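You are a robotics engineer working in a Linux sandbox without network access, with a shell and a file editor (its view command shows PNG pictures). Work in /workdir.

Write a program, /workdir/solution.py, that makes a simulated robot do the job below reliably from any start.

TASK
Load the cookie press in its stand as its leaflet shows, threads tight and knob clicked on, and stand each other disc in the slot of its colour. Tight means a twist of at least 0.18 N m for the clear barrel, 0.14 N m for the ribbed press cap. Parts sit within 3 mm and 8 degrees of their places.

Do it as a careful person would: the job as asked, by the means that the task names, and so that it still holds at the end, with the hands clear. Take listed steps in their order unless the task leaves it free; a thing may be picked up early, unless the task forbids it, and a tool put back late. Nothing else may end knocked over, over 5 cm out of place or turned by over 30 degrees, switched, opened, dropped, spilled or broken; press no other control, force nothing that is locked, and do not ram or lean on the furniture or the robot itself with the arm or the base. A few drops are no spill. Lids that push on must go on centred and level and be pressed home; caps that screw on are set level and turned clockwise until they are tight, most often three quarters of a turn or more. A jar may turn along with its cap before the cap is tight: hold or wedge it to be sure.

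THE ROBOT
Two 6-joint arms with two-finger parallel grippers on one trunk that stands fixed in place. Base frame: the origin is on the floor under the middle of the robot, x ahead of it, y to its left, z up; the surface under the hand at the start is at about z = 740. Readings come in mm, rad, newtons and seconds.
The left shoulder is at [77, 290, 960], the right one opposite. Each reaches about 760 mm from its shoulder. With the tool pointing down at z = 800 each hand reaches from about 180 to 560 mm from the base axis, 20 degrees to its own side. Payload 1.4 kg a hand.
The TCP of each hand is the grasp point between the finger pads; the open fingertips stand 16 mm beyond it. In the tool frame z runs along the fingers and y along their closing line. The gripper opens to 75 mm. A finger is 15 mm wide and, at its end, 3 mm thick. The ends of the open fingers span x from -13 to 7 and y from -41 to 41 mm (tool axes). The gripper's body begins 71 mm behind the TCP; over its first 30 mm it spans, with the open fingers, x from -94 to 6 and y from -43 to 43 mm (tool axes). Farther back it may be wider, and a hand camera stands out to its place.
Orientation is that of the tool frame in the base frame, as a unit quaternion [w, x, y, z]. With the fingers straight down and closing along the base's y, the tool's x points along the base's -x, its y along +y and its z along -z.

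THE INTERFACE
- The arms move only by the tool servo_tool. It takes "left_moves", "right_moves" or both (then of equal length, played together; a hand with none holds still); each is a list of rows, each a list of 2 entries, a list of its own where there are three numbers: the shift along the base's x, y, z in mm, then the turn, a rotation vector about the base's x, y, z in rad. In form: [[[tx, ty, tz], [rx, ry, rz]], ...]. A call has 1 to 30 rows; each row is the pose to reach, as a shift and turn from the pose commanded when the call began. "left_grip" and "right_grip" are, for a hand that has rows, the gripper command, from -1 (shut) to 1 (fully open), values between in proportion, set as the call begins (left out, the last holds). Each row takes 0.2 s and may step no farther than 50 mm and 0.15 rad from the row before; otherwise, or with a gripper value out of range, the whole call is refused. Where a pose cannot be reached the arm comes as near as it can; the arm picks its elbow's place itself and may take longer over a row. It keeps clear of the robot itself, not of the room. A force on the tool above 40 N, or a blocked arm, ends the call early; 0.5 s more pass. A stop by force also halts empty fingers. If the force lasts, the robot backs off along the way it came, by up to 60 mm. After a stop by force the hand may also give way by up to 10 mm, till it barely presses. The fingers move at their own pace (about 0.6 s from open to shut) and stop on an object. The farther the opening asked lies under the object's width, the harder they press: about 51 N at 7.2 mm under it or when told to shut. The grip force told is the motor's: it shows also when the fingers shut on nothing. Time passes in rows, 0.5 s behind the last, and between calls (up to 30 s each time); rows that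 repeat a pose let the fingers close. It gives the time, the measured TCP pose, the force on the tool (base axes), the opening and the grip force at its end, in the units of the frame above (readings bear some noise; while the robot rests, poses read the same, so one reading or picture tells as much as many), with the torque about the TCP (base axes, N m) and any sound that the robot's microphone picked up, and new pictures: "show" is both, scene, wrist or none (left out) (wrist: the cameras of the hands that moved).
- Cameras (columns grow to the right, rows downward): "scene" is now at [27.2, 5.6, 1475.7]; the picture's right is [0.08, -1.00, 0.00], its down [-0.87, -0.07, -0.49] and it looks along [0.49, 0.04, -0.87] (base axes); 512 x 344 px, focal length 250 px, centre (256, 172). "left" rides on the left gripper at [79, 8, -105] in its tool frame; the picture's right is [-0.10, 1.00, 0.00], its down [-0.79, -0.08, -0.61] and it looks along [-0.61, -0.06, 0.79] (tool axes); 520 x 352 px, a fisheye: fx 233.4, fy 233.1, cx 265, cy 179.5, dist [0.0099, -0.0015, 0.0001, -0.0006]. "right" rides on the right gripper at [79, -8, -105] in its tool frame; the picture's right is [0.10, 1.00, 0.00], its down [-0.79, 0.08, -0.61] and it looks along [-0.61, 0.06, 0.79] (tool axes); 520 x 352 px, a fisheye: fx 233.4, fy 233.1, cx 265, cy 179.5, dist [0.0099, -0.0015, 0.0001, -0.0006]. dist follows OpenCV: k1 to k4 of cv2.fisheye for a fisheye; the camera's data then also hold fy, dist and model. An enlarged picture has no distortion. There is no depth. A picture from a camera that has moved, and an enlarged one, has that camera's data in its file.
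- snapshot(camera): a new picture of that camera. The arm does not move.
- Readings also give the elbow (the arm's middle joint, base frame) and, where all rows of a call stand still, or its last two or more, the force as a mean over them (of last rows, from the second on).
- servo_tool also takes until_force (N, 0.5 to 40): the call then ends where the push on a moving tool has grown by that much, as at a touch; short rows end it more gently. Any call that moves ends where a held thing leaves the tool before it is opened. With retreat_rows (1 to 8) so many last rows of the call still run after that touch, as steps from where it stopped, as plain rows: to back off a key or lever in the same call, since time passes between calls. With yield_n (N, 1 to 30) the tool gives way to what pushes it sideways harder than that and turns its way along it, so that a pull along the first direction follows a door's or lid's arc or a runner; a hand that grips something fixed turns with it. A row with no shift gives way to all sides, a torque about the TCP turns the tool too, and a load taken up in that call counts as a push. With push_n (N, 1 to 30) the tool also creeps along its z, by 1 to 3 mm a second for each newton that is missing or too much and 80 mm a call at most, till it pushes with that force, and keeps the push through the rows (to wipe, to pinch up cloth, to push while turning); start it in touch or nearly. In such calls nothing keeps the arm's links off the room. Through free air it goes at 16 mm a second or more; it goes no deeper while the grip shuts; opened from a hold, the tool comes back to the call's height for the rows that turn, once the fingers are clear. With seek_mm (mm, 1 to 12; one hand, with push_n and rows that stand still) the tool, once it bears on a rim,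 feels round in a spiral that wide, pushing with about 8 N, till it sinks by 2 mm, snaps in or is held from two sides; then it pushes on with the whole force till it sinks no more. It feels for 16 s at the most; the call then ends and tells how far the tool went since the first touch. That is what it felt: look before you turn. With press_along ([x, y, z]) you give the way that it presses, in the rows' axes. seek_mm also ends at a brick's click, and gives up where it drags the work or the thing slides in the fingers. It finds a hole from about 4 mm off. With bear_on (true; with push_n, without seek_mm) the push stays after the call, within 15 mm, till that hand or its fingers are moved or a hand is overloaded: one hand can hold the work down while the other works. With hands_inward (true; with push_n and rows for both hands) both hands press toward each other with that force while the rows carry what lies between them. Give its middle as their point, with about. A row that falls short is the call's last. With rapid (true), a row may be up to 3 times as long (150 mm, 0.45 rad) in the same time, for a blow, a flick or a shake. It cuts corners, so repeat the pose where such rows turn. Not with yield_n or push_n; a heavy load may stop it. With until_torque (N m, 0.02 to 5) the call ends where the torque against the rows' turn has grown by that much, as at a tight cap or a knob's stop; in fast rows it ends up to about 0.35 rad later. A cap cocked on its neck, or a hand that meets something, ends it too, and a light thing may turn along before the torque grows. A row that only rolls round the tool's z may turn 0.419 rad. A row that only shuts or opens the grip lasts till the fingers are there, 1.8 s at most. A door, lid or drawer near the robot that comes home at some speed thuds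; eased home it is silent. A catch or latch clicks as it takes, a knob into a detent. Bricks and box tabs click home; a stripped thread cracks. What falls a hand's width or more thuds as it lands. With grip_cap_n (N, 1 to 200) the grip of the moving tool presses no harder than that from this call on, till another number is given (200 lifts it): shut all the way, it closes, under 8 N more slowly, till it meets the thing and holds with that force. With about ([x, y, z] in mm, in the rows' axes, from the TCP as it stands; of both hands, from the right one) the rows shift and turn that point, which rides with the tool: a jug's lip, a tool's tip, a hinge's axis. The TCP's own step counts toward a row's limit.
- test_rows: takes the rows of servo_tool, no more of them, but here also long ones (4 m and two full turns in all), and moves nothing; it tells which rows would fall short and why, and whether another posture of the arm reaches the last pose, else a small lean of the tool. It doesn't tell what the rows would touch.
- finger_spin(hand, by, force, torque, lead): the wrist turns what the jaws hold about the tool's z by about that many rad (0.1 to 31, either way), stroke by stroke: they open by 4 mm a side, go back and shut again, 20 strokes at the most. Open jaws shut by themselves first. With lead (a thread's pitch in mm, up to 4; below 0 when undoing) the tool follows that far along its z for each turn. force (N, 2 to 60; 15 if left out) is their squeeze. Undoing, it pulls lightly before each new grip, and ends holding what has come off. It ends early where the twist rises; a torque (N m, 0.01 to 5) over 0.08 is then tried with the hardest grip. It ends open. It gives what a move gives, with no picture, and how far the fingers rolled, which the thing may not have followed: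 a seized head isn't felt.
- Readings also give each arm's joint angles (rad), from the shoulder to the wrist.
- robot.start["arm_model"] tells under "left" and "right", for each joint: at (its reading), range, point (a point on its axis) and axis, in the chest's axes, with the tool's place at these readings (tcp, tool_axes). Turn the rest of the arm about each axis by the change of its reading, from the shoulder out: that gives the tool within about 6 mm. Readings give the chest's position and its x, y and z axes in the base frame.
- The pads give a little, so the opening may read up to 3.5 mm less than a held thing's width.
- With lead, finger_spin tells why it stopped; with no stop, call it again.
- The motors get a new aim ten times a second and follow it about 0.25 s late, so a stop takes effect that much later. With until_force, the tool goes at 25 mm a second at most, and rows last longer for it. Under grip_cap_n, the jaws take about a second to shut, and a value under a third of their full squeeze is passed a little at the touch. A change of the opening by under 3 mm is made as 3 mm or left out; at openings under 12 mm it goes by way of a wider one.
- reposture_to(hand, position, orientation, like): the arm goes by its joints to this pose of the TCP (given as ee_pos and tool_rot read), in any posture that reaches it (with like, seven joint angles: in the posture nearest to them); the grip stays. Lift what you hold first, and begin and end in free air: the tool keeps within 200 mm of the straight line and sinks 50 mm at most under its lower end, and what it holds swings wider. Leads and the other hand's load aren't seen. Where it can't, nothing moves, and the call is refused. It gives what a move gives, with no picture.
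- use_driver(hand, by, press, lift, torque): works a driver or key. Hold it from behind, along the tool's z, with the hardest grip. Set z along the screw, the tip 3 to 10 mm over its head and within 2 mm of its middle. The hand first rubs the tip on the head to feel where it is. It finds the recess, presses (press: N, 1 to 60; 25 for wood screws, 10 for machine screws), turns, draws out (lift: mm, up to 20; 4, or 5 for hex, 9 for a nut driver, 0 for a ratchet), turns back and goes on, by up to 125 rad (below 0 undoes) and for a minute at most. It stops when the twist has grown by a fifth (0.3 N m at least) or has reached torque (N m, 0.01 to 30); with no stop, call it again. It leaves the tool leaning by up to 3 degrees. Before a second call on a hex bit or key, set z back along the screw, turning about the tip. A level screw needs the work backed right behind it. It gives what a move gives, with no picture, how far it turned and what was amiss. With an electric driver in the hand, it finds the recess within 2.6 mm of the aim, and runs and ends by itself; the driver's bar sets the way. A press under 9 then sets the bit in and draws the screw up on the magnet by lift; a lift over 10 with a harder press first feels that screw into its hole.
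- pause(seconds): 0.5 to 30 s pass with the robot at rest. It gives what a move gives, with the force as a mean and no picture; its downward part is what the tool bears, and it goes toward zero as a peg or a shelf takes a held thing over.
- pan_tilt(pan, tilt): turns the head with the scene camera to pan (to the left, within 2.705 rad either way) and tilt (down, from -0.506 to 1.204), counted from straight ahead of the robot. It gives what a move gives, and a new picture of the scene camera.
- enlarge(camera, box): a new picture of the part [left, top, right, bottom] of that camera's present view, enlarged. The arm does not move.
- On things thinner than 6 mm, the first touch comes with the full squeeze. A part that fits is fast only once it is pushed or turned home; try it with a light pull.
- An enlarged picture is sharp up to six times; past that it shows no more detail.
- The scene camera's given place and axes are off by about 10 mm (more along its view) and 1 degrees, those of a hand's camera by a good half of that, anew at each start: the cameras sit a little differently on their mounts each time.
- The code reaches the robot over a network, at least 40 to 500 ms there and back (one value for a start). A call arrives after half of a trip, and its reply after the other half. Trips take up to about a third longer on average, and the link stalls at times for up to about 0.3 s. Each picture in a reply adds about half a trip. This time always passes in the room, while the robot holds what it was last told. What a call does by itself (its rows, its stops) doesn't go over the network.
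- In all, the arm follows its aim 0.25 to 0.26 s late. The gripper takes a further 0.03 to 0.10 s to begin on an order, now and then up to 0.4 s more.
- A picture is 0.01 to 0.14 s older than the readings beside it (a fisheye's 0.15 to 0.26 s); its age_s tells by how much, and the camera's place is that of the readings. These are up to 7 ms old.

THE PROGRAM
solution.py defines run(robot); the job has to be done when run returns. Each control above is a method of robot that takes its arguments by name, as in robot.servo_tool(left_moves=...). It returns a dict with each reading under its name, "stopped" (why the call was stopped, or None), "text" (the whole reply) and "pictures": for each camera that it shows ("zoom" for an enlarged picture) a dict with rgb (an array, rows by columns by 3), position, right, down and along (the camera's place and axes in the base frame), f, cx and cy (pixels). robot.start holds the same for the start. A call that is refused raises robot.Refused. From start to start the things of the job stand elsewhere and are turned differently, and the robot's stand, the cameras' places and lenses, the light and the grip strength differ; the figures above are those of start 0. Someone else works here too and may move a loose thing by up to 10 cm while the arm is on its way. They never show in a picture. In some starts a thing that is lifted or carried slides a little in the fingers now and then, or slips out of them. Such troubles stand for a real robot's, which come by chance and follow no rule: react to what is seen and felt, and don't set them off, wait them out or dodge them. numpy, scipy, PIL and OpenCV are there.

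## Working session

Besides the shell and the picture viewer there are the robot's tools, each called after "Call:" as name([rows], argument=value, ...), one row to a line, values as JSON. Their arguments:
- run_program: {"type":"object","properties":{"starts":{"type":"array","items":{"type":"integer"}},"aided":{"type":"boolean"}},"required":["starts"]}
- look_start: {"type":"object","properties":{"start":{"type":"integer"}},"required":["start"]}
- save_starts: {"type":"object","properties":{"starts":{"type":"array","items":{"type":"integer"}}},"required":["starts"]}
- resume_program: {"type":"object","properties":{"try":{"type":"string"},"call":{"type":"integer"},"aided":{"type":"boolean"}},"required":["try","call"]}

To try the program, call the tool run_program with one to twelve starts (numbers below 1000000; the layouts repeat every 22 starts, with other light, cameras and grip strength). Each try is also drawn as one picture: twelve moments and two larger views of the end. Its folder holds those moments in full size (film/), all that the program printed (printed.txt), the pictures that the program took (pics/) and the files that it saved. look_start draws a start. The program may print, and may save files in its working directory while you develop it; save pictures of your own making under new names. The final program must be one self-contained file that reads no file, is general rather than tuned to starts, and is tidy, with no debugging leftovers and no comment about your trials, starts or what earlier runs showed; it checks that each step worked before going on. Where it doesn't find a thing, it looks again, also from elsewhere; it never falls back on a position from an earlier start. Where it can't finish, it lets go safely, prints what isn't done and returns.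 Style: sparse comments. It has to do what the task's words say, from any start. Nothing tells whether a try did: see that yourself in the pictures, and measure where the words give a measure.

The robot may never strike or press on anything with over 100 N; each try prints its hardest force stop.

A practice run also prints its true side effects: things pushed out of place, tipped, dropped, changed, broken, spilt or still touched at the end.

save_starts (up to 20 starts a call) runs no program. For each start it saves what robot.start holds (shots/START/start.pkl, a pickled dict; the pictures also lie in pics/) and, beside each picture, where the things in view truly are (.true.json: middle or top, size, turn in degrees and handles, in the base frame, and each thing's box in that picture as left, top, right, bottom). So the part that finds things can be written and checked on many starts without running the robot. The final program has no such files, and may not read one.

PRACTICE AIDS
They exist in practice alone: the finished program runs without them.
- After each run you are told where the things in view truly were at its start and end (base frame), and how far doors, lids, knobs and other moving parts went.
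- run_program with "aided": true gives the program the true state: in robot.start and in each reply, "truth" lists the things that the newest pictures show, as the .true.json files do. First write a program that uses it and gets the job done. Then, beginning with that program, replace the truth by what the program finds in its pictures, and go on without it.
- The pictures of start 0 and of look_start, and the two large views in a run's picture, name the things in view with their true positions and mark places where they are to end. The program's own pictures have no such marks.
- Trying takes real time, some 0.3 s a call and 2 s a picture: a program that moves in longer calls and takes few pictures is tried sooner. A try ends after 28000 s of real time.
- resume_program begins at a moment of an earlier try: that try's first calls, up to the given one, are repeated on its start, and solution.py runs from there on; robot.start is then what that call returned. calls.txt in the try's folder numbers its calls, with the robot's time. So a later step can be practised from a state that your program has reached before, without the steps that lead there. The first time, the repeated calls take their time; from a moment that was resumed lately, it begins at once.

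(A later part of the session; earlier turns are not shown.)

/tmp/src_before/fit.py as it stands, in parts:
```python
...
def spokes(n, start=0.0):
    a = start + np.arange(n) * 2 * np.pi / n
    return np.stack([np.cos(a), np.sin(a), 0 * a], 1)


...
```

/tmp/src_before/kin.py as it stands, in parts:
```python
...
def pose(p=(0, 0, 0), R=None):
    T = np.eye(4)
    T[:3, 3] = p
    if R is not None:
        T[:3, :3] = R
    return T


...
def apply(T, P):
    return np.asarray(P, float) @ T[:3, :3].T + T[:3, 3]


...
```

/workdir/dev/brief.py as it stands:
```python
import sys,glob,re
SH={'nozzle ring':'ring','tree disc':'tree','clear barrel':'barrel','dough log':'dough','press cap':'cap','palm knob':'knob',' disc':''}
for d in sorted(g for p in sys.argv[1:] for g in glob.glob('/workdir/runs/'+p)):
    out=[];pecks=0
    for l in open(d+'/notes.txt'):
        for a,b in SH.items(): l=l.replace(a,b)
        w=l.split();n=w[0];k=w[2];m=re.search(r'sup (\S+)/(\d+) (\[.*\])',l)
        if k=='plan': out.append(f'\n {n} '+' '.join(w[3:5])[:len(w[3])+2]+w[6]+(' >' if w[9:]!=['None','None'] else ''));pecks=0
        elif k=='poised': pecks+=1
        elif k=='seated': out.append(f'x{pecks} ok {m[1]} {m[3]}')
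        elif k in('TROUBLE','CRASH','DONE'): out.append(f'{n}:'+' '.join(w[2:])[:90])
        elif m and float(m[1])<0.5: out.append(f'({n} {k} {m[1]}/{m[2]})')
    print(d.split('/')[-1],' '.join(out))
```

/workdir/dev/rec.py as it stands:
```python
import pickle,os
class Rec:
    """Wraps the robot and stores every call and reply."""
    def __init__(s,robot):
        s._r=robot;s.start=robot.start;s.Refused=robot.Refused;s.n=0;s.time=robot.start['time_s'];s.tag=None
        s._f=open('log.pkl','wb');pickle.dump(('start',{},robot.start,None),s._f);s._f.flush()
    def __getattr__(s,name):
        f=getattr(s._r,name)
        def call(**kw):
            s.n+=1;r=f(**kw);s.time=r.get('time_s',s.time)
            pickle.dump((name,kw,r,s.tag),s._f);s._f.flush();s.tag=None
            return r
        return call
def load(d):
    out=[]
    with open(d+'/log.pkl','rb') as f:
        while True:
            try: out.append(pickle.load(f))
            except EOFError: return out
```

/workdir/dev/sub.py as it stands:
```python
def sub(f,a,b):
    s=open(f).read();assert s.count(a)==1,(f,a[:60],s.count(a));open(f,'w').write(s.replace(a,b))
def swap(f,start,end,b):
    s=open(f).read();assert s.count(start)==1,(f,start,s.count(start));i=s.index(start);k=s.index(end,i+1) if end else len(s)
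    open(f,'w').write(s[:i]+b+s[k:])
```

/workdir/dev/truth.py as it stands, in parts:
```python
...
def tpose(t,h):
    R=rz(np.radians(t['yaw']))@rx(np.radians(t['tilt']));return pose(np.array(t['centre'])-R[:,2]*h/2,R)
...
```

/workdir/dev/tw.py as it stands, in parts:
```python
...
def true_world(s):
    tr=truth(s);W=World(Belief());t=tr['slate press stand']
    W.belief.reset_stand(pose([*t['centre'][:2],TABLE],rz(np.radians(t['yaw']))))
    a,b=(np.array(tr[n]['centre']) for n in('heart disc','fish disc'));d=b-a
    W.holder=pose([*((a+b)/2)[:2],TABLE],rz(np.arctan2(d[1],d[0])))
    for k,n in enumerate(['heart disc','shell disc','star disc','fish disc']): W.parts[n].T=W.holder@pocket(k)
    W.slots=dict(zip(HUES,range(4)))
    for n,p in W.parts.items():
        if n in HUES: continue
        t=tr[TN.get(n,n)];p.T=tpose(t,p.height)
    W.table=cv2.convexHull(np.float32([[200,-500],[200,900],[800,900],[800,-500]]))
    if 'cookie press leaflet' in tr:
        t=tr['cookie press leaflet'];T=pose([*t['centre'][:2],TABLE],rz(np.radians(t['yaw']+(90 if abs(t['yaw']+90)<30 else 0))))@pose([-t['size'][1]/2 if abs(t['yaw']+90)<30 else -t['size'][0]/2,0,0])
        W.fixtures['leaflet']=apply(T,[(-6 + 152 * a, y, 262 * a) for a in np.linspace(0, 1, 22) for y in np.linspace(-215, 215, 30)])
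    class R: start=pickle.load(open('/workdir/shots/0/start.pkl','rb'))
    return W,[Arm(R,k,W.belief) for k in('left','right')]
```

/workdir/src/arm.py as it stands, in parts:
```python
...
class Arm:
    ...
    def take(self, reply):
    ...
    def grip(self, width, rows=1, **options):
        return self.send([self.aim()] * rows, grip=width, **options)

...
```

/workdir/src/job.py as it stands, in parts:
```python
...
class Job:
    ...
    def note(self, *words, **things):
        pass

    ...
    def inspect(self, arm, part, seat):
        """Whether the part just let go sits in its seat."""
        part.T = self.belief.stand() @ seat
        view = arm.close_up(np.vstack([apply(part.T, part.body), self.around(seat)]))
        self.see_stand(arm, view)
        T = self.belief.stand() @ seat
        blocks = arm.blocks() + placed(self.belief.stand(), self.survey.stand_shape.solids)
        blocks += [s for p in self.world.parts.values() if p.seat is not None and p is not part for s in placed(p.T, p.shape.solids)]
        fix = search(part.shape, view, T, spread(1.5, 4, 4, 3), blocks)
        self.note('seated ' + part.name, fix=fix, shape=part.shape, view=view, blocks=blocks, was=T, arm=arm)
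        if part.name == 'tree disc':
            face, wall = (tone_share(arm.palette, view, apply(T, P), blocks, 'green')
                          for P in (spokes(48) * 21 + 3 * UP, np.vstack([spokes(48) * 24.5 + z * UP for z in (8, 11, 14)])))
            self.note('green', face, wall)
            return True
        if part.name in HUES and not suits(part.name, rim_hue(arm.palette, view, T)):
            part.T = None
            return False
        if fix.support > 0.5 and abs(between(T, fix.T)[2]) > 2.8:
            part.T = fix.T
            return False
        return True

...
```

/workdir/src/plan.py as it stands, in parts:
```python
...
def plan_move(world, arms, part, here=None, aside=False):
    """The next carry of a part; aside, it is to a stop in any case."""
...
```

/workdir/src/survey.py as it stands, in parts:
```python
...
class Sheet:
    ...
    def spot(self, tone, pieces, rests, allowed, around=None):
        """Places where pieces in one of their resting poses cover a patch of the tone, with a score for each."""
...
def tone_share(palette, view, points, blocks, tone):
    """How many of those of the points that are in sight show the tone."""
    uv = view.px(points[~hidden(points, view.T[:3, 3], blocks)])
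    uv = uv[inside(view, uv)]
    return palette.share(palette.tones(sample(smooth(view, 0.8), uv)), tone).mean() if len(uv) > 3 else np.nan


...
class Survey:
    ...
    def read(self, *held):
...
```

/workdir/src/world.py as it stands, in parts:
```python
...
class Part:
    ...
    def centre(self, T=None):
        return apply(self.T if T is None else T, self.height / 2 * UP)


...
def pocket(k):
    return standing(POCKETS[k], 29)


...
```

View /tmp/a.png

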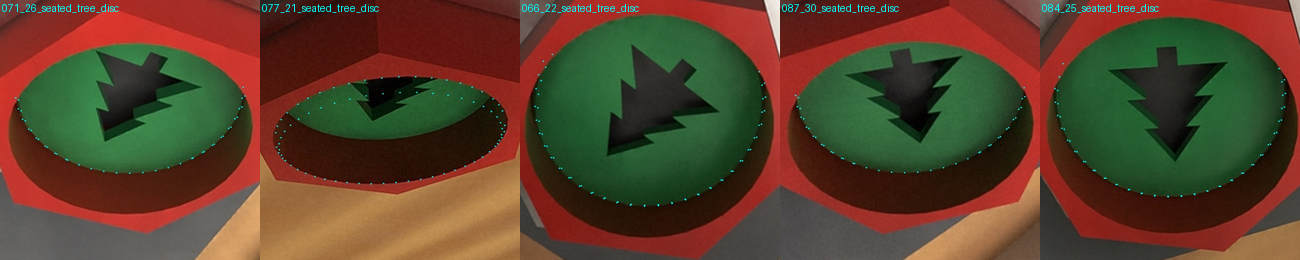

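```bash
cd /workdir && . dev/env && python3 - <<'E'
from sub import *
J='src/job.py'
sub(J,"""            self.note('green', face, wall)
            return True
""","""            self.note('green', face, wall, tone_share(arm.palette, view, apply(T, spokes(48) * 25.8 + 14.5 * UP), blocks, 'green'))
            return face > 0.5
""")
sub('dev/tw.py',"W.parts[n].T=W.holder@pocket(k)","W.parts[n].T=W.holder@pocket(k);W.pockets[k]=W.parts[n]")
sub('dev/tw.py',"p.T=tpose(t,p.height)\n","""p.T=tpose(t,p.height)
        if abs(t['tilt']-90)<20: p.T=pose(t['centre'],rz(np.radians(t['yaw']))@ry(np.pi/2))@pose(-p.height/2*UP)
""")
E
cat > /tmp/p1.py <<'E'
from tw import *
import time
from job import *
from rec import load
for s in (0,1,9):
    W,arms=true_world(s);p=W.parts['clear barrel']
    for T in (p.T,pose([*p.centre()[:2],TABLE])@p.flip):
        p.T=T;t=time.time();m=plan_move(W,arms,p)
        print(s,round(m.cost,1),m.take and (m.take.arm.side,m.take.grip.kind,m.take.grip.tilt),m.spot is not None and (m.spot[:3,3].round(),m.spot[:3,2].round(1)),round(time.time()-t,1))
log=load('runs/022_start9')
class R: start=log[0][2]
j=Job(R)
for i,(k,kw,r,t) in enumerate(log):
    if k=='pan_tilt':
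        j.survey.pictures=[r['pictures']['scene']]+[log[i+a][2]['pictures']['zoom'] for a in (1,2)]
        t=time.time();j.survey.read();print(i,{k:p.name for k,p in j.world.pockets.items()},j.world.holder[:3,3].round(),round(time.time()-t,1))
E
python3 /tmp/p1.py
```

```text
0 10.1 ('left', 'side', -62) (array([276., 241., 764.]), array([ 0.5, -0.9,  0. ])) 5.0
0 8.0 ('left', 'side', 62) (array([300., 152., 764.]), array([0., 1., 0.])) 5.2
1 3.3 ('left', 'above', 48) False 0.1
1 8.4 ('left', 'side', 62) (array([316.,  19., 764.]), array([0.5, 0.9, 0. ])) 4.7
9 5.0 ('left', 'side', 62) (array([440., 420., 740.]), array([0., 0., 1.])) 0.9
9 8.4 ('right', 'side', 62) (array([ 464., -379.,  764.]), array([-0.5, -0.9,  0. ])) 5.8
7 {1: 'star disc', 3: 'heart disc', 0: 'fish disc', 2: 'shell disc'} [631.  72. 740.] 1.7
340 {1: 'star disc', 3: 'heart disc', 0: 'fish disc', 2: 'shell disc'} [631.  72. 740.] 1.4
354 {1: 'star disc', 3: 'heart disc', 0: 'fish disc', 2: 'shell disc'} [631.  72. 740.] 1.3
```

Call:
run_program(starts=[0,2,4,5,7,8,10,11,12,13,14,20], aided=true)

```text
start 0: the program ran to its end; ended at 762 s after 401 calls; force stops 0; side effects: none; picture: runs/024_start0/film.png
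truly, at the start (base frame, mm): slate press stand middle [440.0, -141.0, 755.0], turned -94.0 degrees; nozzle ring middle [344.0, 68.0, 750.0], turned 84.0 degrees; tree disc middle [421.0, 259.0, 759.0], turned -122.0 degrees; chilled dough log middle [583.0, -228.0, 765.0], turned 139.0 degrees; press piston middle [328.0, -226.0, 779.0], turned -128.0 degrees; star disc middle [569.0, -21.0, 769.0], turned 16.0 degrees; heart disc middle [549.0, 49.0, 769.0], turned 16.0 degrees; fish disc middle [578.0, -55.0, 769.0], turned 16.0 degrees; shell disc middle [559.0, 14.0, 769.0], turned 16.0 degrees; clear barrel middle [548.0, 232.0, 764.0], turned 40.0 degrees; ribbed press cap middle [307.0, -130.0, 748.0], turned 177.0 degrees; black palm knob middle [541.0, -138.0, 754.0], turned 88.0 degrees; disc rest middle [421.0, 259.0, 749.0], turned 58.0 degrees; dough coaster middle [375.0, -335.0, 742.0], turned 90.0 degrees; purple lead middle [365.0, 420.0, 742.0]; white disc holder middle [564.0, -3.0, 749.0], turned -74.0 degrees
truly, at the end (base frame, mm): slate press stand middle [440.0, -141.0, 755.0], turned -94.0 degrees; nozzle ring middle [446.0, -56.0, 772.0], turned 84.0 degrees; chilled dough log middle [447.0, -56.0, 797.0], turned 151.0 degrees; press piston middle [446.0, -56.0, 861.0], turned -117.0 degrees; star disc middle [440.0, -146.0, 772.0], turned 176.0 degrees; heart disc middle [436.0, -181.0, 772.0], turned -4.0 degrees; fish disc middle [436.0, -216.0, 772.0], turned 176.0 degrees; shell disc middle [433.0, -251.0, 772.0], turned 176.0 degrees; clear barrel middle [446.0, -56.0, 819.0], turned 108.0 degrees; ribbed press cap middle [446.0, -56.0, 864.0], turned 127.0 degrees; black palm knob middle [446.0, -56.0, 902.0], turned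 100.0 degrees; purple lead middle [365.0, 420.0, 742.0]; blue lead middle [365.0, 536.0, 742.0]; dough coaster middle [375.0, -335.0, 742.0], turned 90.0 degrees; purple flat plug middle [462.0, 446.0, 745.0], turned -90.0 degrees; blue round plug middle [463.0, 510.0, 746.0], turned -90.0 degrees

start 2: the program ran to its end; ended at 46 s after 26 calls; force stops 0; side effects: none; picture: runs/024_start2/film.png
truly, at the start (base frame, mm): slate press stand middle [457.0, -82.0, 755.0], turned -92.0 degrees; nozzle ring middle [632.0, -14.0, 750.0], turned 91.0 degrees; tree disc middle [419.0, 124.0, 759.0], turned -82.0 degrees; chilled dough log middle [478.0, -300.0, 765.0], turned 39.0 degrees; press piston middle [324.0, -203.0, 779.0], turned 142.0 degrees; star disc middle [573.0, -166.0, 769.0], turned -1.0 degrees; heart disc middle [574.0, -94.0, 769.0], turned -1.0 degrees; fish disc middle [573.0, -202.0, 769.0], turned -1.0 degrees; shell disc middle [574.0, -130.0, 769.0], turned -1.0 degrees; clear barrel middle [507.0, 128.0, 764.0], turned 61.0 degrees; ribbed press cap middle [559.0, -388.0, 748.0], turned -123.0 degrees; black palm knob middle [382.0, -283.0, 754.0], turned 31.0 degrees; disc rest middle [419.0, 124.0, 749.0], turned 98.0 degrees; dough coaster middle [425.0, -385.0, 742.0], turned 90.0 degrees; white disc holder middle [574.0, -148.0, 749.0], turned -91.0 degrees; purple lead middle [415.0, 370.0, 742.0]
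truly, at the end (base frame, mm): slate press stand middle [457.0, -82.0, 755.0], turned -92.0 degrees; nozzle ring middle [632.0, -14.0, 750.0], turned 91.0 degrees; tree disc middle [419.0, 124.0, 759.0], turned -82.0 degrees; chilled dough log middle [478.0, -300.0, 765.0], turned 39.0 degrees; press piston middle [324.0, -203.0, 779.0], turned 142.0 degrees; star disc middle [573.0, -166.0, 769.0], turned -1.0 degrees; heart disc middle [574.0, -94.0, 769.0], turned -1.0 degrees; fish disc middle [573.0, -202.0, 769.0], turned -1.0 degrees; shell disc middle [574.0, -130.0, 769.0], turned -1.0 degrees; clear barrel middle [507.0, 128.0, 764.0], turned 61.0 degrees; ribbed press cap middle [559.0, -388.0, 748.0], turned -123.0 degrees; black palm knob middle [382.0, -283.0, 754.0], turned 31.0 degrees; blue lead middle [415.0, 486.0, 742.0]; dough coaster middle [425.0, -385.0, 742.0], turned 90.0 degrees; purple lead middle [415.0, 370.0, 742.0]
no way to take the nozzle ring to its place

start 4: the program ran to its end; ended at 711 s after 409 calls; force stops 0; side effects: none; picture: runs/024_start4/film.png
truly, at the start (base frame, mm): slate press stand middle [428.0, 141.0, 755.0], turned -96.0 degrees; nozzle ring middle [547.0, 339.0, 750.0], turned -162.0 degrees; tree disc middle [298.0, 457.0, 759.0], turned -105.0 degrees; chilled dough log middle [591.0, -206.0, 765.0], turned 87.0 degrees; press piston middle [492.0, -167.0, 779.0], turned -165.0 degrees; star disc middle [560.0, 124.0, 769.0], turned -6.0 degrees; heart disc middle [568.0, 196.0, 769.0], turned -6.0 degrees; shell disc middle [564.0, 160.0, 769.0], turned -6.0 degrees; clear barrel middle [423.0, 359.0, 764.0], turned -77.0 degrees; ribbed press cap middle [297.0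, 101.0, 748.0], turned 68.0 degrees; black palm knob middle [407.0, -55.0, 754.0], turned -91.0 degrees; dough coaster middle [325.0, -185.0, 742.0], turned 90.0 degrees; disc rest middle [298.0, 457.0, 749.0], turned 75.0 degrees; white disc holder middle [562.0, 142.0, 749.0], turned -96.0 degrees; purple round plug middle [413.0, 544.0, 746.0], turned -90.0 degrees; purple lead middle [315.0, 570.0, 742.0]
truly, at the end (base frame, mm): slate press stand middle [428.0, 141.0, 755.0], turned -96.0 degrees; nozzle ring middle [438.0, 226.0, 772.0], turned -158.0 degrees; tree disc middle [438.0, 226.0, 770.0], turned -142.0 degrees; chilled dough log middle [437.0, 226.0, 797.0], turned 166.0 degrees; press piston middle [438.0, 226.0, 861.0], turned -127.0 degrees; star disc middle [427.0, 136.0, 772.0], turned -6.0 degrees; heart disc middle [425.0, 102.0, 772.0], turned 174.0 degrees; fish disc middle [419.0, 67.0, 772.0], turned -7.0 degrees; shell disc middle [416.0, 32.0, 772.0], turned 175.0 degrees; clear barrel middle [438.0, 226.0, 819.0], turned -110.0 degrees; ribbed press cap middle [438.0, 226.0, 864.0], turned 90.0 degrees; black palm knob middle [438.0, 226.0, 902.0], turned -52.0 degrees; disc rest middle [298.0, 457.0, 749.0], turned 75.0 degrees; purple lead middle [315.0, 570.0, 742.0]; blue lead middle [315.0, 686.0, 742.0]; purple round plug middle [413.0, 544.0, 746.0], turned -90.0 degrees

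start 5: the program ran to its end; ended at 599 s after 372 calls; force stops 0; side effects: none; picture: runs/024_start5/film.png
truly, at the start (base frame, mm): slate press stand middle [381.0, -48.0, 755.0], turned -91.0 degrees; nozzle ring middle [280.0, 126.0, 750.0], turned -89.0 degrees; tree disc middle [270.0, 215.0, 759.0], turned -114.0 degrees; chilled dough log middle [432.0, -299.0, 765.0], turned 83.0 degrees; press piston middle [253.0, -225.0, 779.0], turned -10.0 degrees; star disc middle [528.0, -96.0, 769.0], turned 12.0 degrees; heart disc middle [514.0, -26.0, 769.0], turned 12.0 degrees; fish disc middle [536.0, -132.0, 769.0], turned 12.0 degrees; shell disc middle [521.0, -61.0, 769.0], turned 12.0 degrees; clear barrel middle [553.0, 131.0, 764.0], turned -106.0 degrees; ribbed press cap middle [235.0, -43.0, 748.0], turned 53.0 degrees; black palm knob middle [252.0, -412.0, 754.0], turned 73.0 degrees; white disc holder middle [525.0, -79.0, 749.0], turned -78.0 degrees; disc rest middle [270.0, 215.0, 749.0], turned 66.0 degrees; dough coaster middle [325.0, -385.0, 742.0], turned 90.0 degrees; cookie press leaflet middle [714.0, -58.0, 873.0], turned -93.0 degrees
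truly, at the end (base frame, mm): slate press stand middle [381.0, -47.0, 755.0], turned -91.0 degrees; nozzle ring middle [382.0, 38.0, 772.0], turned -93.0 degrees; tree disc middle [382.0, 38.0, 770.0], turned -102.0 degrees; chilled dough log middle [382.0, 37.0, 797.0], turned 125.0 degrees; press piston middle [383.0, 38.0, 861.0], turned -41.0 degrees; star disc middle [382.0, -52.0, 772.0], turned -1.0 degrees; heart disc middle [380.0, -88.0, 772.0], turned 179.0 degrees; fish disc middle [379.0, -122.0, 772.0], turned 179.0 degrees; shell disc middle [378.0, -157.0, 772.0], turned 179.0 degrees; clear barrel middle [382.0, 38.0, 819.0], turned 90.0 degrees; ribbed press cap middle [382.0, 38.0, 864.0], turned -10.0 degrees; black palm knob middle [383.0, 38.0, 902.0], turned -170.0 degrees; blue lead middle [315.0, 486.0, 742.0]; purple lead middle [315.0, 370.0, 742.0]; dough coaster middle [325.0, -385.0, 742.0], turned 90.0 degrees; disc rest middle [270.0, 215.0, 749.0], turned 66.0 degrees

start 7: the program ran to its end; ended at 194 s after 103 calls; force stops 0; side effects: none; picture: runs/024_start7/film.png
truly, at the start (base frame, mm): slate press stand middle [399.0, 39.0, 755.0], turned -87.0 degrees; nozzle ring middle [273.0, 59.0, 750.0], turned -146.0 degrees; tree disc middle [369.0, 247.0, 759.0], turned -127.0 degrees; chilled dough log middle [396.0, -309.0, 765.0], turned 180.0 degrees; press piston middle [238.0, -211.0, 779.0], turned 96.0 degrees; star disc middle [516.0, -30.0, 769.0], turned -7.0 degrees; heart disc middle [525.0, 42.0, 769.0], turned -7.0 degrees; fish disc middle [512.0, -66.0, 769.0], turned -7.0 degrees; shell disc middle [521.0, 6.0, 769.0], turned -7.0 degrees; clear barrel middle [572.0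, 159.0, 764.0], turned 86.0 degrees; ribbed press cap middle [432.0, -159.0, 748.0], turned -163.0 degrees; black palm knob middle [350.0, -186.0, 754.0], turned 140.0 degrees; disc rest middle [369.0, 247.0, 749.0], turned 53.0 degrees; white disc holder middle [519.0, -12.0, 749.0], turned -97.0 degrees; dough coaster middle [325.0, -285.0, 742.0], turned 90.0 degrees; purple round plug middle [413.0, 444.0, 746.0], turned -90.0 degrees
truly, at the end (base frame, mm): slate press stand middle [399.0, 39.0, 755.0], turned -87.0 degrees; nozzle ring middle [394.0, 124.0, 772.0], turned -147.0 degrees; tree disc middle [394.0, 124.0, 770.0], turned -138.0 degrees; chilled dough log middle [396.0, -309.0, 765.0], turned 180.0 degrees; press piston middle [238.0, -211.0, 779.0], turned 96.0 degrees; star disc middle [516.0, -30.0, 769.0], turned -7.0 degrees; heart disc middle [525.0, 42.0, 769.0], turned -7.0 degrees; fish disc middle [512.0, -66.0, 769.0], turned -7.0 degrees; shell disc middle [521.0, 6.0, 769.0], turned -7.0 degrees; clear barrel middle [289.0, -111.0, 764.0], turned 31.0 degrees; ribbed press cap middle [432.0, -159.0, 748.0], turned -163.0 degrees; black palm knob middle [350.0, -186.0, 754.0], turned 140.0 degrees; dough coaster middle [325.0, -285.0, 742.0], turned 90.0 degrees; white disc holder middle [519.0, -12.0, 749.0], turned -97.0 degrees; purple lead middle [315.0, 470.0, 742.0]; blue lead middle [314.0, 586.0, 742.0]
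the clear barrel is not where it was

start 8: the program ran to its end; ended at 674 s after 400 calls; force stops 0; side effects: none; picture: runs/024_start8/film.png
truly, at the start (base frame, mm): slate press stand middle [402.0, -28.0, 755.0], turned 92.0 degrees; nozzle ring middle [505.0, 122.0, 750.0], turned -96.0 degrees; tree disc middle [288.0, 109.0, 759.0], turned -83.0 degrees; chilled dough log middle [416.0, -438.0, 765.0], turned -139.0 degrees; press piston middle [331.0, -212.0, 779.0], turned -116.0 degrees; star disc middle [523.0, -51.0, 769.0], turned 0.0 degrees; heart disc middle [523.0, 21.0, 769.0], turned 0.0 degrees; fish disc middle [523.0, -87.0, 769.0], turned 0.0 degrees; shell disc middle [523.0, -15.0, 769.0], turned 0.0 degrees; clear barrel middle [467.0, 206.0, 764.0], turned -156.0 degrees; ribbed press cap middle [288.0, -82.0, 748.0], turned -96.0 degrees; black palm knob middle [497.0, -326.0, 754.0], turned 33.0 degrees; disc rest middle [288.0, 109.0, 749.0], turned 97.0 degrees; white disc holder middle [523.0, -33.0, 749.0], turned -90.0 degrees; dough coaster middle [325.0, -385.0, 742.0], turned 90.0 degrees; purple lead middle [315.0, 370.0, 742.0]
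truly, at the end (base frame, mm): slate press stand middle [402.0, -28.0, 755.0], turned 92.0 degrees; nozzle ring middle [405.0, -113.0, 772.0], turned -150.0 degrees; tree disc middle [405.0, -113.0, 770.0], turned -102.0 degrees; chilled dough log middle [405.0, -114.0, 797.0], turned -92.0 degrees; press piston middle [405.0, -113.0, 861.0], turned -115.0 degrees; star disc middle [402.0, -23.0, 772.0], turned 2.0 degrees; heart disc middle [402.0, 11.0, 772.0], turned 18.0 degrees; fish disc middle [399.0, 47.0, 772.0], turned 2.0 degrees; shell disc middle [398.0, 83.0, 772.0], turned -178.0 degrees; clear barrel middle [405.0, -113.0, 819.0], turned 18.0 degrees; ribbed press cap middle [405.0, -113.0, 864.0], turned -140.0 degrees; black palm knob middle [405.0, -113.0, 902.0], turned 50.0 degrees; blue lead middle [315.0, 486.0, 742.0]; purple lead middle [315.0, 370.0, 742.0]; dough coaster middle [325.0, -385.0, 742.0], turned 90.0 degrees; blue round plug middle [413.0, 460.0, 746.0], turned -90.0 degrees

start 10: the program ran to its end; ended at 687 s after 382 calls; force stops 0; side effects: none; picture: runs/024_start10/film.png
truly, at the start (base frame, mm): slate press stand middle [410.0, 39.0, 755.0], turned -91.0 degrees; nozzle ring middle [304.0, 357.0, 750.0], turned -7.0 degrees; tree disc middle [407.0, 366.0, 759.0], turned -98.0 degrees; chilled dough log middle [588.0, -306.0, 765.0], turned 82.0 degrees; press piston middle [263.0, -206.0, 779.0], turned -161.0 degrees; star disc middle [534.0, 14.0, 769.0], turned 6.0 degrees; heart disc middle [526.0, 86.0, 769.0], turned 6.0 degrees; fish disc middle [538.0, -21.0, 769.0], turned 6.0 degrees; shell disc middle [530.0, 50.0, 769.0], turned 6.0 degrees; clear barrel middle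 [461.0, 241.0, 764.0], turned 160.0 degrees; ribbed press cap middle [276.0, -37.0, 748.0], turned 133.0 degrees; black palm knob middle [441.0, -179.0, 754.0], turned 65.0 degrees; dough coaster middle [325.0, -285.0, 742.0], turned 90.0 degrees; white disc holder middle [532.0, 32.0, 749.0], turned -84.0 degrees; disc rest middle [407.0, 366.0, 749.0], turned 82.0 degrees; cookie press leaflet middle [698.0, -29.0, 873.0], turned -86.0 degrees
truly, at the end (base frame, mm): slate press stand middle [410.0, 39.0, 755.0], turned -91.0 degrees; nozzle ring middle [412.0, 124.0, 772.0], turned -31.0 degrees; tree disc middle [412.0, 124.0, 770.0], turned -99.0 degrees; chilled dough log middle [412.0, 123.0, 797.0], turned 111.0 degrees; press piston middle [412.0, 124.0, 861.0], turned -117.0 degrees; star disc middle [409.0, 33.0, 772.0], turned 0.0 degrees; heart disc middle [409.0, -1.0, 772.0], turned 179.0 degrees; fish disc middle [410.0, -36.0, 772.0], turned 179.0 degrees; shell disc middle [407.0, -71.0, 772.0], turned -4.0 degrees; clear barrel middle [412.0, 124.0, 819.0], turned 20.0 degrees; ribbed press cap middle [412.0, 124.0, 864.0], turned 160.0 degrees; black palm knob middle [412.0, 124.0, 902.0], turned 95.0 degrees; purple lead middle [315.0, 470.0, 742.0]; blue lead middle [315.0, 586.0, 742.0]; dough coaster middle [325.0, -285.0, 742.0], turned 90.0 degrees; purple round plug middle [413.0, 444.0, 746.0], turned -90.0 degrees

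start 11: the program ran to its end; ended at 665 s after 410 calls; force stops 0; side effects: none; picture: runs/024_start11/film.png
truly, at the start (base frame, mm): slate press stand middle [400.0, -14.0, 755.0], turned -135.0 degrees; nozzle ring middle [571.0, 244.0, 750.0], turned 99.0 degrees; tree disc middle [389.0, 244.0, 759.0], turned -88.0 degrees; chilled dough log middle [306.0, -340.0, 765.0], turned 178.0 degrees; press piston middle [360.0, -190.0, 779.0], turned -35.0 degrees; star disc middle [593.0, -12.0, 769.0], turned -7.0 degrees; heart disc middle [602.0, 60.0, 769.0], turned -7.0 degrees; fish disc middle [588.0, -48.0, 769.0], turned -7.0 degrees; shell disc middle [597.0, 24.0, 769.0], turned -7.0 degrees; clear barrel middle [399.0, 350.0, 765.0], turned -4.0 degrees; ribbed press cap middle [460.0, -227.0, 748.0], turned -50.0 degrees; black palm knob middle [551.0, -262.0, 754.0], turned 33.0 degrees; disc rest middle [389.0, 244.0, 749.0], turned 92.0 degrees; dough coaster middle [375.0, -335.0, 742.0], turned 90.0 degrees; purple lead middle [365.0, 420.0, 742.0]; purple round plug middle [463.0, 394.0, 746.0], turned -90.0 degrees
truly, at the end (base frame, mm): slate press stand middle [401.0, -14.0, 755.0], turned -135.0 degrees; nozzle ring middle [461.0, 46.0, 772.0], turned 44.0 degrees; tree disc middle [461.0, 46.0, 770.0], turned -105.0 degrees; chilled dough log middle [462.0, 46.0, 797.0], turned -94.0 degrees; press piston middle [461.0, 46.0, 861.0], turned -7.0 degrees; star disc middle [396.0, -17.0, 772.0], turned 135.0 degrees; heart disc middle [373.0, -43.0, 772.0], turned 135.0 degrees; fish disc middle [348.0, -68.0, 772.0], turned 135.0 degrees; shell disc middle [324.0, -92.0, 772.0], turned 135.0 degrees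; clear barrel middle [461.0, 46.0, 819.0], turned -76.0 degrees; ribbed press cap middle [461.0, 46.0, 864.0], turned -22.0 degrees; black palm knob middle [461.0, 46.0, 902.0], turned 79.0 degrees; purple lead middle [365.0, 420.0, 742.0]; blue lead middle [364.0, 536.0, 742.0]; dough coaster middle [375.0, -335.0, 742.0], turned 90.0 degrees; purple flat plug middle [462.0, 446.0, 745.0], turned -90.0 degrees

start 12: the program ran to its end; ended at 673 s after 387 calls; force stops 0; side effects: none; picture: runs/024_start12/film.png
truly, at the start (base frame, mm): slate press stand middle [343.0, -40.0, 755.0], turned 97.0 degrees; nozzle ring middle [536.0, 163.0, 750.0], turned -5.0 degrees; tree disc middle [367.0, 222.0, 759.0], turned -109.0 degrees; chilled dough log middle [428.0, -226.0, 765.0], turned 101.0 degrees; press piston middle [587.0, -268.0, 779.0], turned -39.0 degrees; star disc middle [490.0, 11.0, 769.0], turned 11.0 degrees; heart disc middle [476.0, 82.0, 769.0], turned 11.0 degrees; fish disc middle [497.0, -24.0, 769.0], turned 11.0 degrees; shell disc middle [483.0, 47.0, 769.0], turned 11.0 degrees; clear barrel middle [604.0, 39.0, 764.0], turned 169.0 degrees; ribbed press cap middle [465.0, -147.0, 748.0], turned 63.0 degrees; black palm knob middle [305.0, -257.0, 754.0], turned -166.0 degrees; disc rest middle [367.0, 222.0, 749.0], turned 71.0 degrees; dough coaster middle [375.0, -385.0, 742.0], turned 90.0 degrees; white disc holder middle [487.0, 29.0, 749.0], turned -79.0 degrees; purple lead middle [365.0, 370.0, 742.0]
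truly, at the end (base frame, mm): slate press stand middle [343.0, -40.0, 755.0], turned 97.0 degrees; nozzle ring middle [353.0, -125.0, 772.0], turned -85.0 degrees; tree disc middle [353.0, -125.0, 770.0], turned -152.0 degrees; chilled dough log middle [354.0, -126.0, 797.0], turned 124.0 degrees; star disc middle [341.0, -36.0, 772.0], turned 7.0 degrees; heart disc middle [338.0, 0.0, 772.0], turned -173.0 degrees; fish disc middle [333.0, 34.0, 772.0], turned -173.0 degrees; shell disc middle [330.0, 68.0, 772.0], turned -173.0 degrees; clear barrel middle [353.0, -125.0, 819.0], turned -97.0 degrees; ribbed press cap middle [353.0, -125.0, 864.0], turned 81.0 degrees; black palm knob middle [353.0, -125.0, 902.0], turned -145.0 degrees; blue lead middle [365.0, 486.0, 742.0]; purple lead middle [365.0, 370.0, 742.0]; dough coaster middle [375.0, -385.0, 742.0], turned 90.0 degrees; blue round plug middle [463.0, 460.0, 746.0], turned -90.0 degrees; blue flat plug middle [462.0, 512.0, 745.0], turned -90.0 degrees

start 13: the program ran to its end; ended at 10 s after 9 calls; force stops 0; side effects: none; picture: runs/024_start13/film.png
truly, at the start (base frame, mm): slate press stand middle [421.0, -9.0, 755.0], turned -83.0 degrees; nozzle ring middle [285.0, 311.0, 750.0], turned -60.0 degrees; tree disc middle [274.0, 199.0, 759.0], turned -59.0 degrees; chilled dough log middle [466.0, -194.0, 765.0], turned -77.0 degrees; press piston middle [610.0, -347.0, 779.0], turned -67.0 degrees; star disc middle [548.0, -115.0, 769.0], turned 1.0 degrees; heart disc middle [546.0, -43.0, 769.0], turned 1.0 degrees; fish disc middle [549.0, -151.0, 769.0], turned 1.0 degrees; shell disc middle [547.0, -79.0, 769.0], turned 1.0 degrees; clear barrel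 middle [438.0, 252.0, 764.0], turned -16.0 degrees; ribbed press cap middle [267.0, -108.0, 748.0], turned 33.0 degrees; black palm knob middle [291.0, -193.0, 754.0], turned -16.0 degrees; dough coaster middle [325.0, -335.0, 742.0], turned 90.0 degrees; disc rest middle [274.0, 199.0, 749.0], turned 121.0 degrees; purple round plug middle [413.0, 394.0, 746.0], turned -90.0 degrees; purple lead middle [315.0, 420.0, 742.0]
truly, at the end (base frame, mm): slate press stand middle [421.0, -9.0, 755.0], turned -83.0 degrees; nozzle ring middle [285.0, 311.0, 750.0], turned -60.0 degrees; tree disc middle [274.0, 199.0, 759.0], turned -59.0 degrees; chilled dough log middle [466.0, -194.0, 765.0], turned -77.0 degrees; press piston middle [610.0, -347.0, 779.0], turned -67.0 degrees; star disc middle [548.0, -115.0, 769.0], turned 1.0 degrees; heart disc middle [546.0, -43.0, 769.0], turned 1.0 degrees; fish disc middle [549.0, -151.0, 769.0], turned 1.0 degrees; shell disc middle [547.0, -79.0, 769.0], turned 1.0 degrees; clear barrel middle [438.0, 252.0, 764.0], turned -16.0 degrees; ribbed press cap middle [267.0, -108.0, 748.0], turned 33.0 degrees; black palm knob middle [291.0, -193.0, 754.0], turned -16.0 degrees; purple lead middle [315.0, 420.0, 742.0]; blue lead middle [314.0, 536.0, 742.0]; dough coaster middle [325.0, -335.0, 742.0], turned 90.0 degrees; blue round plug middle [413.0, 510.0, 746.0], turned -90.0 degrees
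the stand is not in sight

start 14: the program ran to its end; ended at 645 s after 378 calls; force stops 0; side effects: none; picture: runs/024_start14/film.png
truly, at the start (base frame, mm): slate press stand middle [359.0, -54.0, 755.0], turned 92.0 degrees; nozzle ring middle [647.0, 366.0, 750.0], turned 73.0 degrees; tree disc middle [389.0, 336.0, 759.0], turned -98.0 degrees; chilled dough log middle [525.0, 4.0, 765.0], turned -116.0 degrees; press piston middle [574.0, -219.0, 779.0], turned -151.0 degrees; star disc middle [518.0, 123.0, 769.0], turned -29.0 degrees; heart disc middle [553.0, 186.0, 769.0], turned -29.0 degrees; fish disc middle [501.0, 92.0, 769.0], turned -29.0 degrees; shell disc middle [536.0, 155.0, 769.0], turned -29.0 degrees; clear barrel middle [395.0, 177.0, 764.0], turned 119.0 degrees; ribbed press cap middle [608.0, -9.0, 748.0], turned -177.0 degrees; black palm knob middle [707.0, -280.0, 754.0], turned -87.0 degrees; disc rest middle [389.0, 336.0, 749.0], turned 82.0 degrees; white disc holder middle [527.0, 139.0, 749.0], turned -119.0 degrees; purple lead middle [415.0, 470.0, 742.0]; purple round plug middle [513.0, 444.0, 746.0], turned -90.0 degrees
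truly, at the end (base frame, mm): slate press stand middle [359.0, -54.0, 755.0], turned 92.0 degrees; nozzle ring middle [362.0, -139.0, 772.0], turned -29.0 degrees; tree disc middle [361.0, -138.0, 770.0], turned 168.0 degrees; chilled dough log middle [362.0, -139.0, 797.0], turned -144.0 degrees; press piston middle [362.0, -139.0, 861.0], turned -132.0 degrees; heart disc middle [358.0, -13.0, 772.0], turned -178.0 degrees; fish disc middle [357.0, 22.0, 772.0], turned -178.0 degrees; shell disc middle [355.0, 57.0, 772.0], turned -178.0 degrees; clear barrel middle [362.0, -139.0, 819.0], turned 33.0 degrees; ribbed press cap middle [362.0, -139.0, 864.0], turned -178.0 degrees; black palm knob middle [362.0, -139.0, 902.0], turned -55.0 degrees; purple lead middle [415.0, 470.0, 742.0]; disc rest middle [389.0, 336.0, 749.0], turned 82.0 degrees; blue lead middle [415.0, 586.0, 742.0]; dough coaster middle [425.0, -285.0, 742.0], turned 90.0 degrees

start 20: the program ran to its end; ended at 574 s after 339 calls; force stops 0; side effects: none; picture: runs/024_start20/film.png
truly, at the start (base frame, mm): slate press stand middle [459.0, -78.0, 755.0], turned 97.0 degrees; nozzle ring middle [317.0, 167.0, 750.0], turned -30.0 degrees; tree disc middle [363.0, 307.0, 759.0], turned -107.0 degrees; chilled dough log middle [417.0, -264.0, 768.0], turned 163.0 degrees; press piston middle [330.0, -202.0, 779.0], turned -141.0 degrees; star disc middle [590.0, -55.0, 769.0], turned 6.0 degrees; heart disc middle [583.0, 17.0, 769.0], turned 6.0 degrees; fish disc middle [593.0, -91.0, 769.0], turned 6.0 degrees; shell disc middle [586.0, -19.0, 769.0], turned 6.0 degrees; clear barrel middle [577.0, 228.0, 764.0], turned -100.0 degrees; ribbed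 press cap middle [339.0, -21.0, 748.0], turned 173.0 degrees; black palm knob middle [467.0, -328.0, 754.0], turned -175.0 degrees; dough coaster middle [389.0, -296.0, 742.0], turned 87.0 degrees; disc rest middle [363.0, 307.0, 749.0], turned 73.0 degrees; white disc holder middle [588.0, -37.0, 749.0], turned -84.0 degrees; purple lead middle [365.0, 420.0, 742.0]
truly, at the end (base frame, mm): slate press stand middle [459.0, -78.0, 755.0], turned 97.0 degrees; nozzle ring middle [469.0, -162.0, 772.0], turned -85.0 degrees; chilled dough log middle [470.0, -162.0, 797.0], turned 170.0 degrees; press piston middle [470.0, -162.0, 861.0], turned -135.0 degrees; star disc middle [458.0, -73.0, 772.0], turned 7.0 degrees; heart disc middle [455.0, -38.0, 772.0], turned -173.0 degrees; fish disc middle [449.0, -4.0, 772.0], turned -173.0 degrees; shell disc middle [445.0, 32.0, 772.0], turned -173.0 degrees; clear barrel middle [469.0, -162.0, 819.0], turned 81.0 degrees; ribbed press cap middle [469.0, -162.0, 864.0], turned 146.0 degrees; black palm knob middle [470.0, -162.0, 902.0], turned -153.0 degrees; purple lead middle [365.0, 420.0, 742.0]; blue lead middle [365.0, 536.0, 742.0]; disc rest middle [363.0, 307.0, 749.0], turned 73.0 degrees; dough coaster middle [389.0, -296.0, 742.0], turned 87.0 degrees; purple flat plug middle [462.0, 446.0, 745.0], turned -90.0 degrees
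```

```bash
cd /workdir && . dev/env && python3 dev/brief.py '024_*' | cut -c1-170 | awk '/start/ || /\(/ || /TROUB/ || /x[3-9]/ || /CRASH/' ; grep -h -E 'ends|slid|green' runs/024_*/notes.txt | cut -c1-70 | paste - - - 
```

```text
024_start0 
 355 fish r0 x1 ok 0.74 [0.6 0.0 0.7|-0.0 0.0 -0.0] 373:TROUBLE no way to take the heart to its place 
024_start10 
 69 heart l0 > x1 ok 1.00 [-0.1 0.1 -0.6|0.1 -0.0 0.5] (94 barrel 0.04/6) 94:TROUBLE the barrel is not where it was (101 barrel 0.40/65) 
 184 piston l32 (187 piston 0.48/66) x1 ok 0.73 [0.7 -0.1 0.1|0.1 -0.3 -0.0] 
024_start11 
 87 shell l0 > x1 ok 0.94 [-0.0 -0.3 0.7|-0.1 0.1 0.0] (107 barrel 0.45/74) 
 109 barrel l48 117:TROUBLE stopped in row 6 (left hand): the held thing left the tool; the commanded pose is  (125 barrel 0.34/55) 
024_start12 
 93 barrel r0 (102 held 0.47/82) x1 ok 0.70 [0.0 0.4 -1.0|0.2 0.3 -0.0] 
 186 cap r0 (188 cap 0.01/1) 188:TROUBLE the cap is not where it was 
 313 fish r0 x5 ok 0.90 [-0.5 -0.1 -0.1|1.2 0.1 0.3] 
024_start13 9:CRASH Trouble('the stand is not in sight')
024_start14 
 48 tree l24 x1 ok 0.85 [-0.1 -0.4 0.5|-0.9 -0.1 -0.0] (82 barrel 0.37/61) 
024_start2 18:TROUBLE no way to take the ring to its place 23:TROUBLE no way to take the ring to its place 26:TROUBLE no way to take the ring to its place 26:CRASH Troubl
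024_start20 
 40 tree l40 x1 ok 0.64 [-0.2 0.1 13.0|1.9 1.4 0.0] (71 barrel 0.42/69) 
 139 dough r8 (141 dough 0.32/46) x1 ok 0.45 [-0.4 0.3 -0.2|-0.1 0.8 -0.0] 
024_start4 
 18 ring l16 (21 ring 0.10/14) 21:TROUBLE the ring is not where it was 
 100 shell l0 > x1 ok 1.00 [-0.6 0.1 -1.3|-0.2 0.0 0.0] (121 barrel 0.49/82) 
024_start5 
 44 tree l0 x1 ok 0.64 [0.4 -0.2 -0.6|0.8 -2.0 -0.0] (67 barrel 0.36/59) 
 69 barrel l62 > (71 barrel 0.34/54) (84 held 0.44/65) 
024_start7 
 43 tree l0 x1 ok 0.71 [-0.2 -0.7 -0.3|1.2 -0.7 0.0] (69 barrel 0.48/79) 
 86 barrel r62 > (89 barrel 0.25/41) 89:TROUBLE the barrel is not where it was 
 94 barrel r62 > (96 barrel 0.30/49) 96:TROUBLE the barrel is not where it was 
 101 barrel r62 > (103 barrel 0.23/38) 103:TROUBLE the barrel is not where it was 103:CRASH Trouble('the barrel is not where it was')
024_start8 
 103 fish r0 > x1 ok 1.00 [-0.1 0.1 -1.4|0.4 0.0 0.1] (130 barrel 0.32/53) 
 132 barrel l-54 > (134 barrel 0.45/85) 
 329 heart l-45 (345 held 0.33/25) x1 ok 0.77 [1.1 -0.2 0.2|0.1 0.0 0.0] 
 69   114 green 1.00 0.00 0.00	134   228 ends 1.60 2.90 [0.8, 0.6, -0.0]	143   258 slid 89 119
157   284 slid 68 101	159   286 slid 80 110	 69   105 green 0.81 0.00 0.00
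103   155 ends nan nan [-0.9, 0.4, -0.0]	112   173 slid 100 121	196   353 slid 26 96
 66    98 green 0.87 0.00 0.00	109   153 ends 2.30 1.10 [-0.0, 1.0, -0.0]	127   184 ends nan nan [-0.5, 0.8, -0.0]
137   204 slid 54 77	151   223 slid 65 113	 30    62 slid 69 117
 73   115 green 0.93 0.00 0.00	 88   149 slid 88 100	102   173 slid 58 82
104   175 slid 78 89	171   315 slid 88 105	 59   100 slid 22 44
 69   110 slid 27 42	 80   122 green 0.91 0.00 0.00	 84   126 ends 1.00 2.10 [-0.5, 0.9, 0.0]
161   290 slid 57 71	 69   102 green 0.95 0.00 0.00	 73   109 ends 2.90 0.80 [0.2, 1.0, -0.0]
 84   132 slid 77 88	 99   159 slid 53 107	148   266 slid 44 60
150   268 slid 52 63	239   431 slid 15 49	 72   114 green 0.84 0.00 0.00
123   181 ends 2.30 1.10 [-0.2, 1.0, -0.0]	132   202 slid 95 119	217   378 slid 52 81
239   410 slid 51 95	398   692 slid 23 32	 65    93 green 0.88 0.00 0.00
 69    98 ends 2.20 0.90 [0.3, 1.0, -0.0]	258   447 slid 7 55	 67   108 green 0.82 0.00 0.00
 71   113 ends nan nan [1.0, -0.1, -0.0]	 78   123 green 0.73 0.00 0.00	132   199 ends nan 1.20 [0.9, 0.4, -0.0]
158   246 slid 72 99	201   344 slid 49 76	286   506 slid 51 58
343   592 slid 35 42		
```

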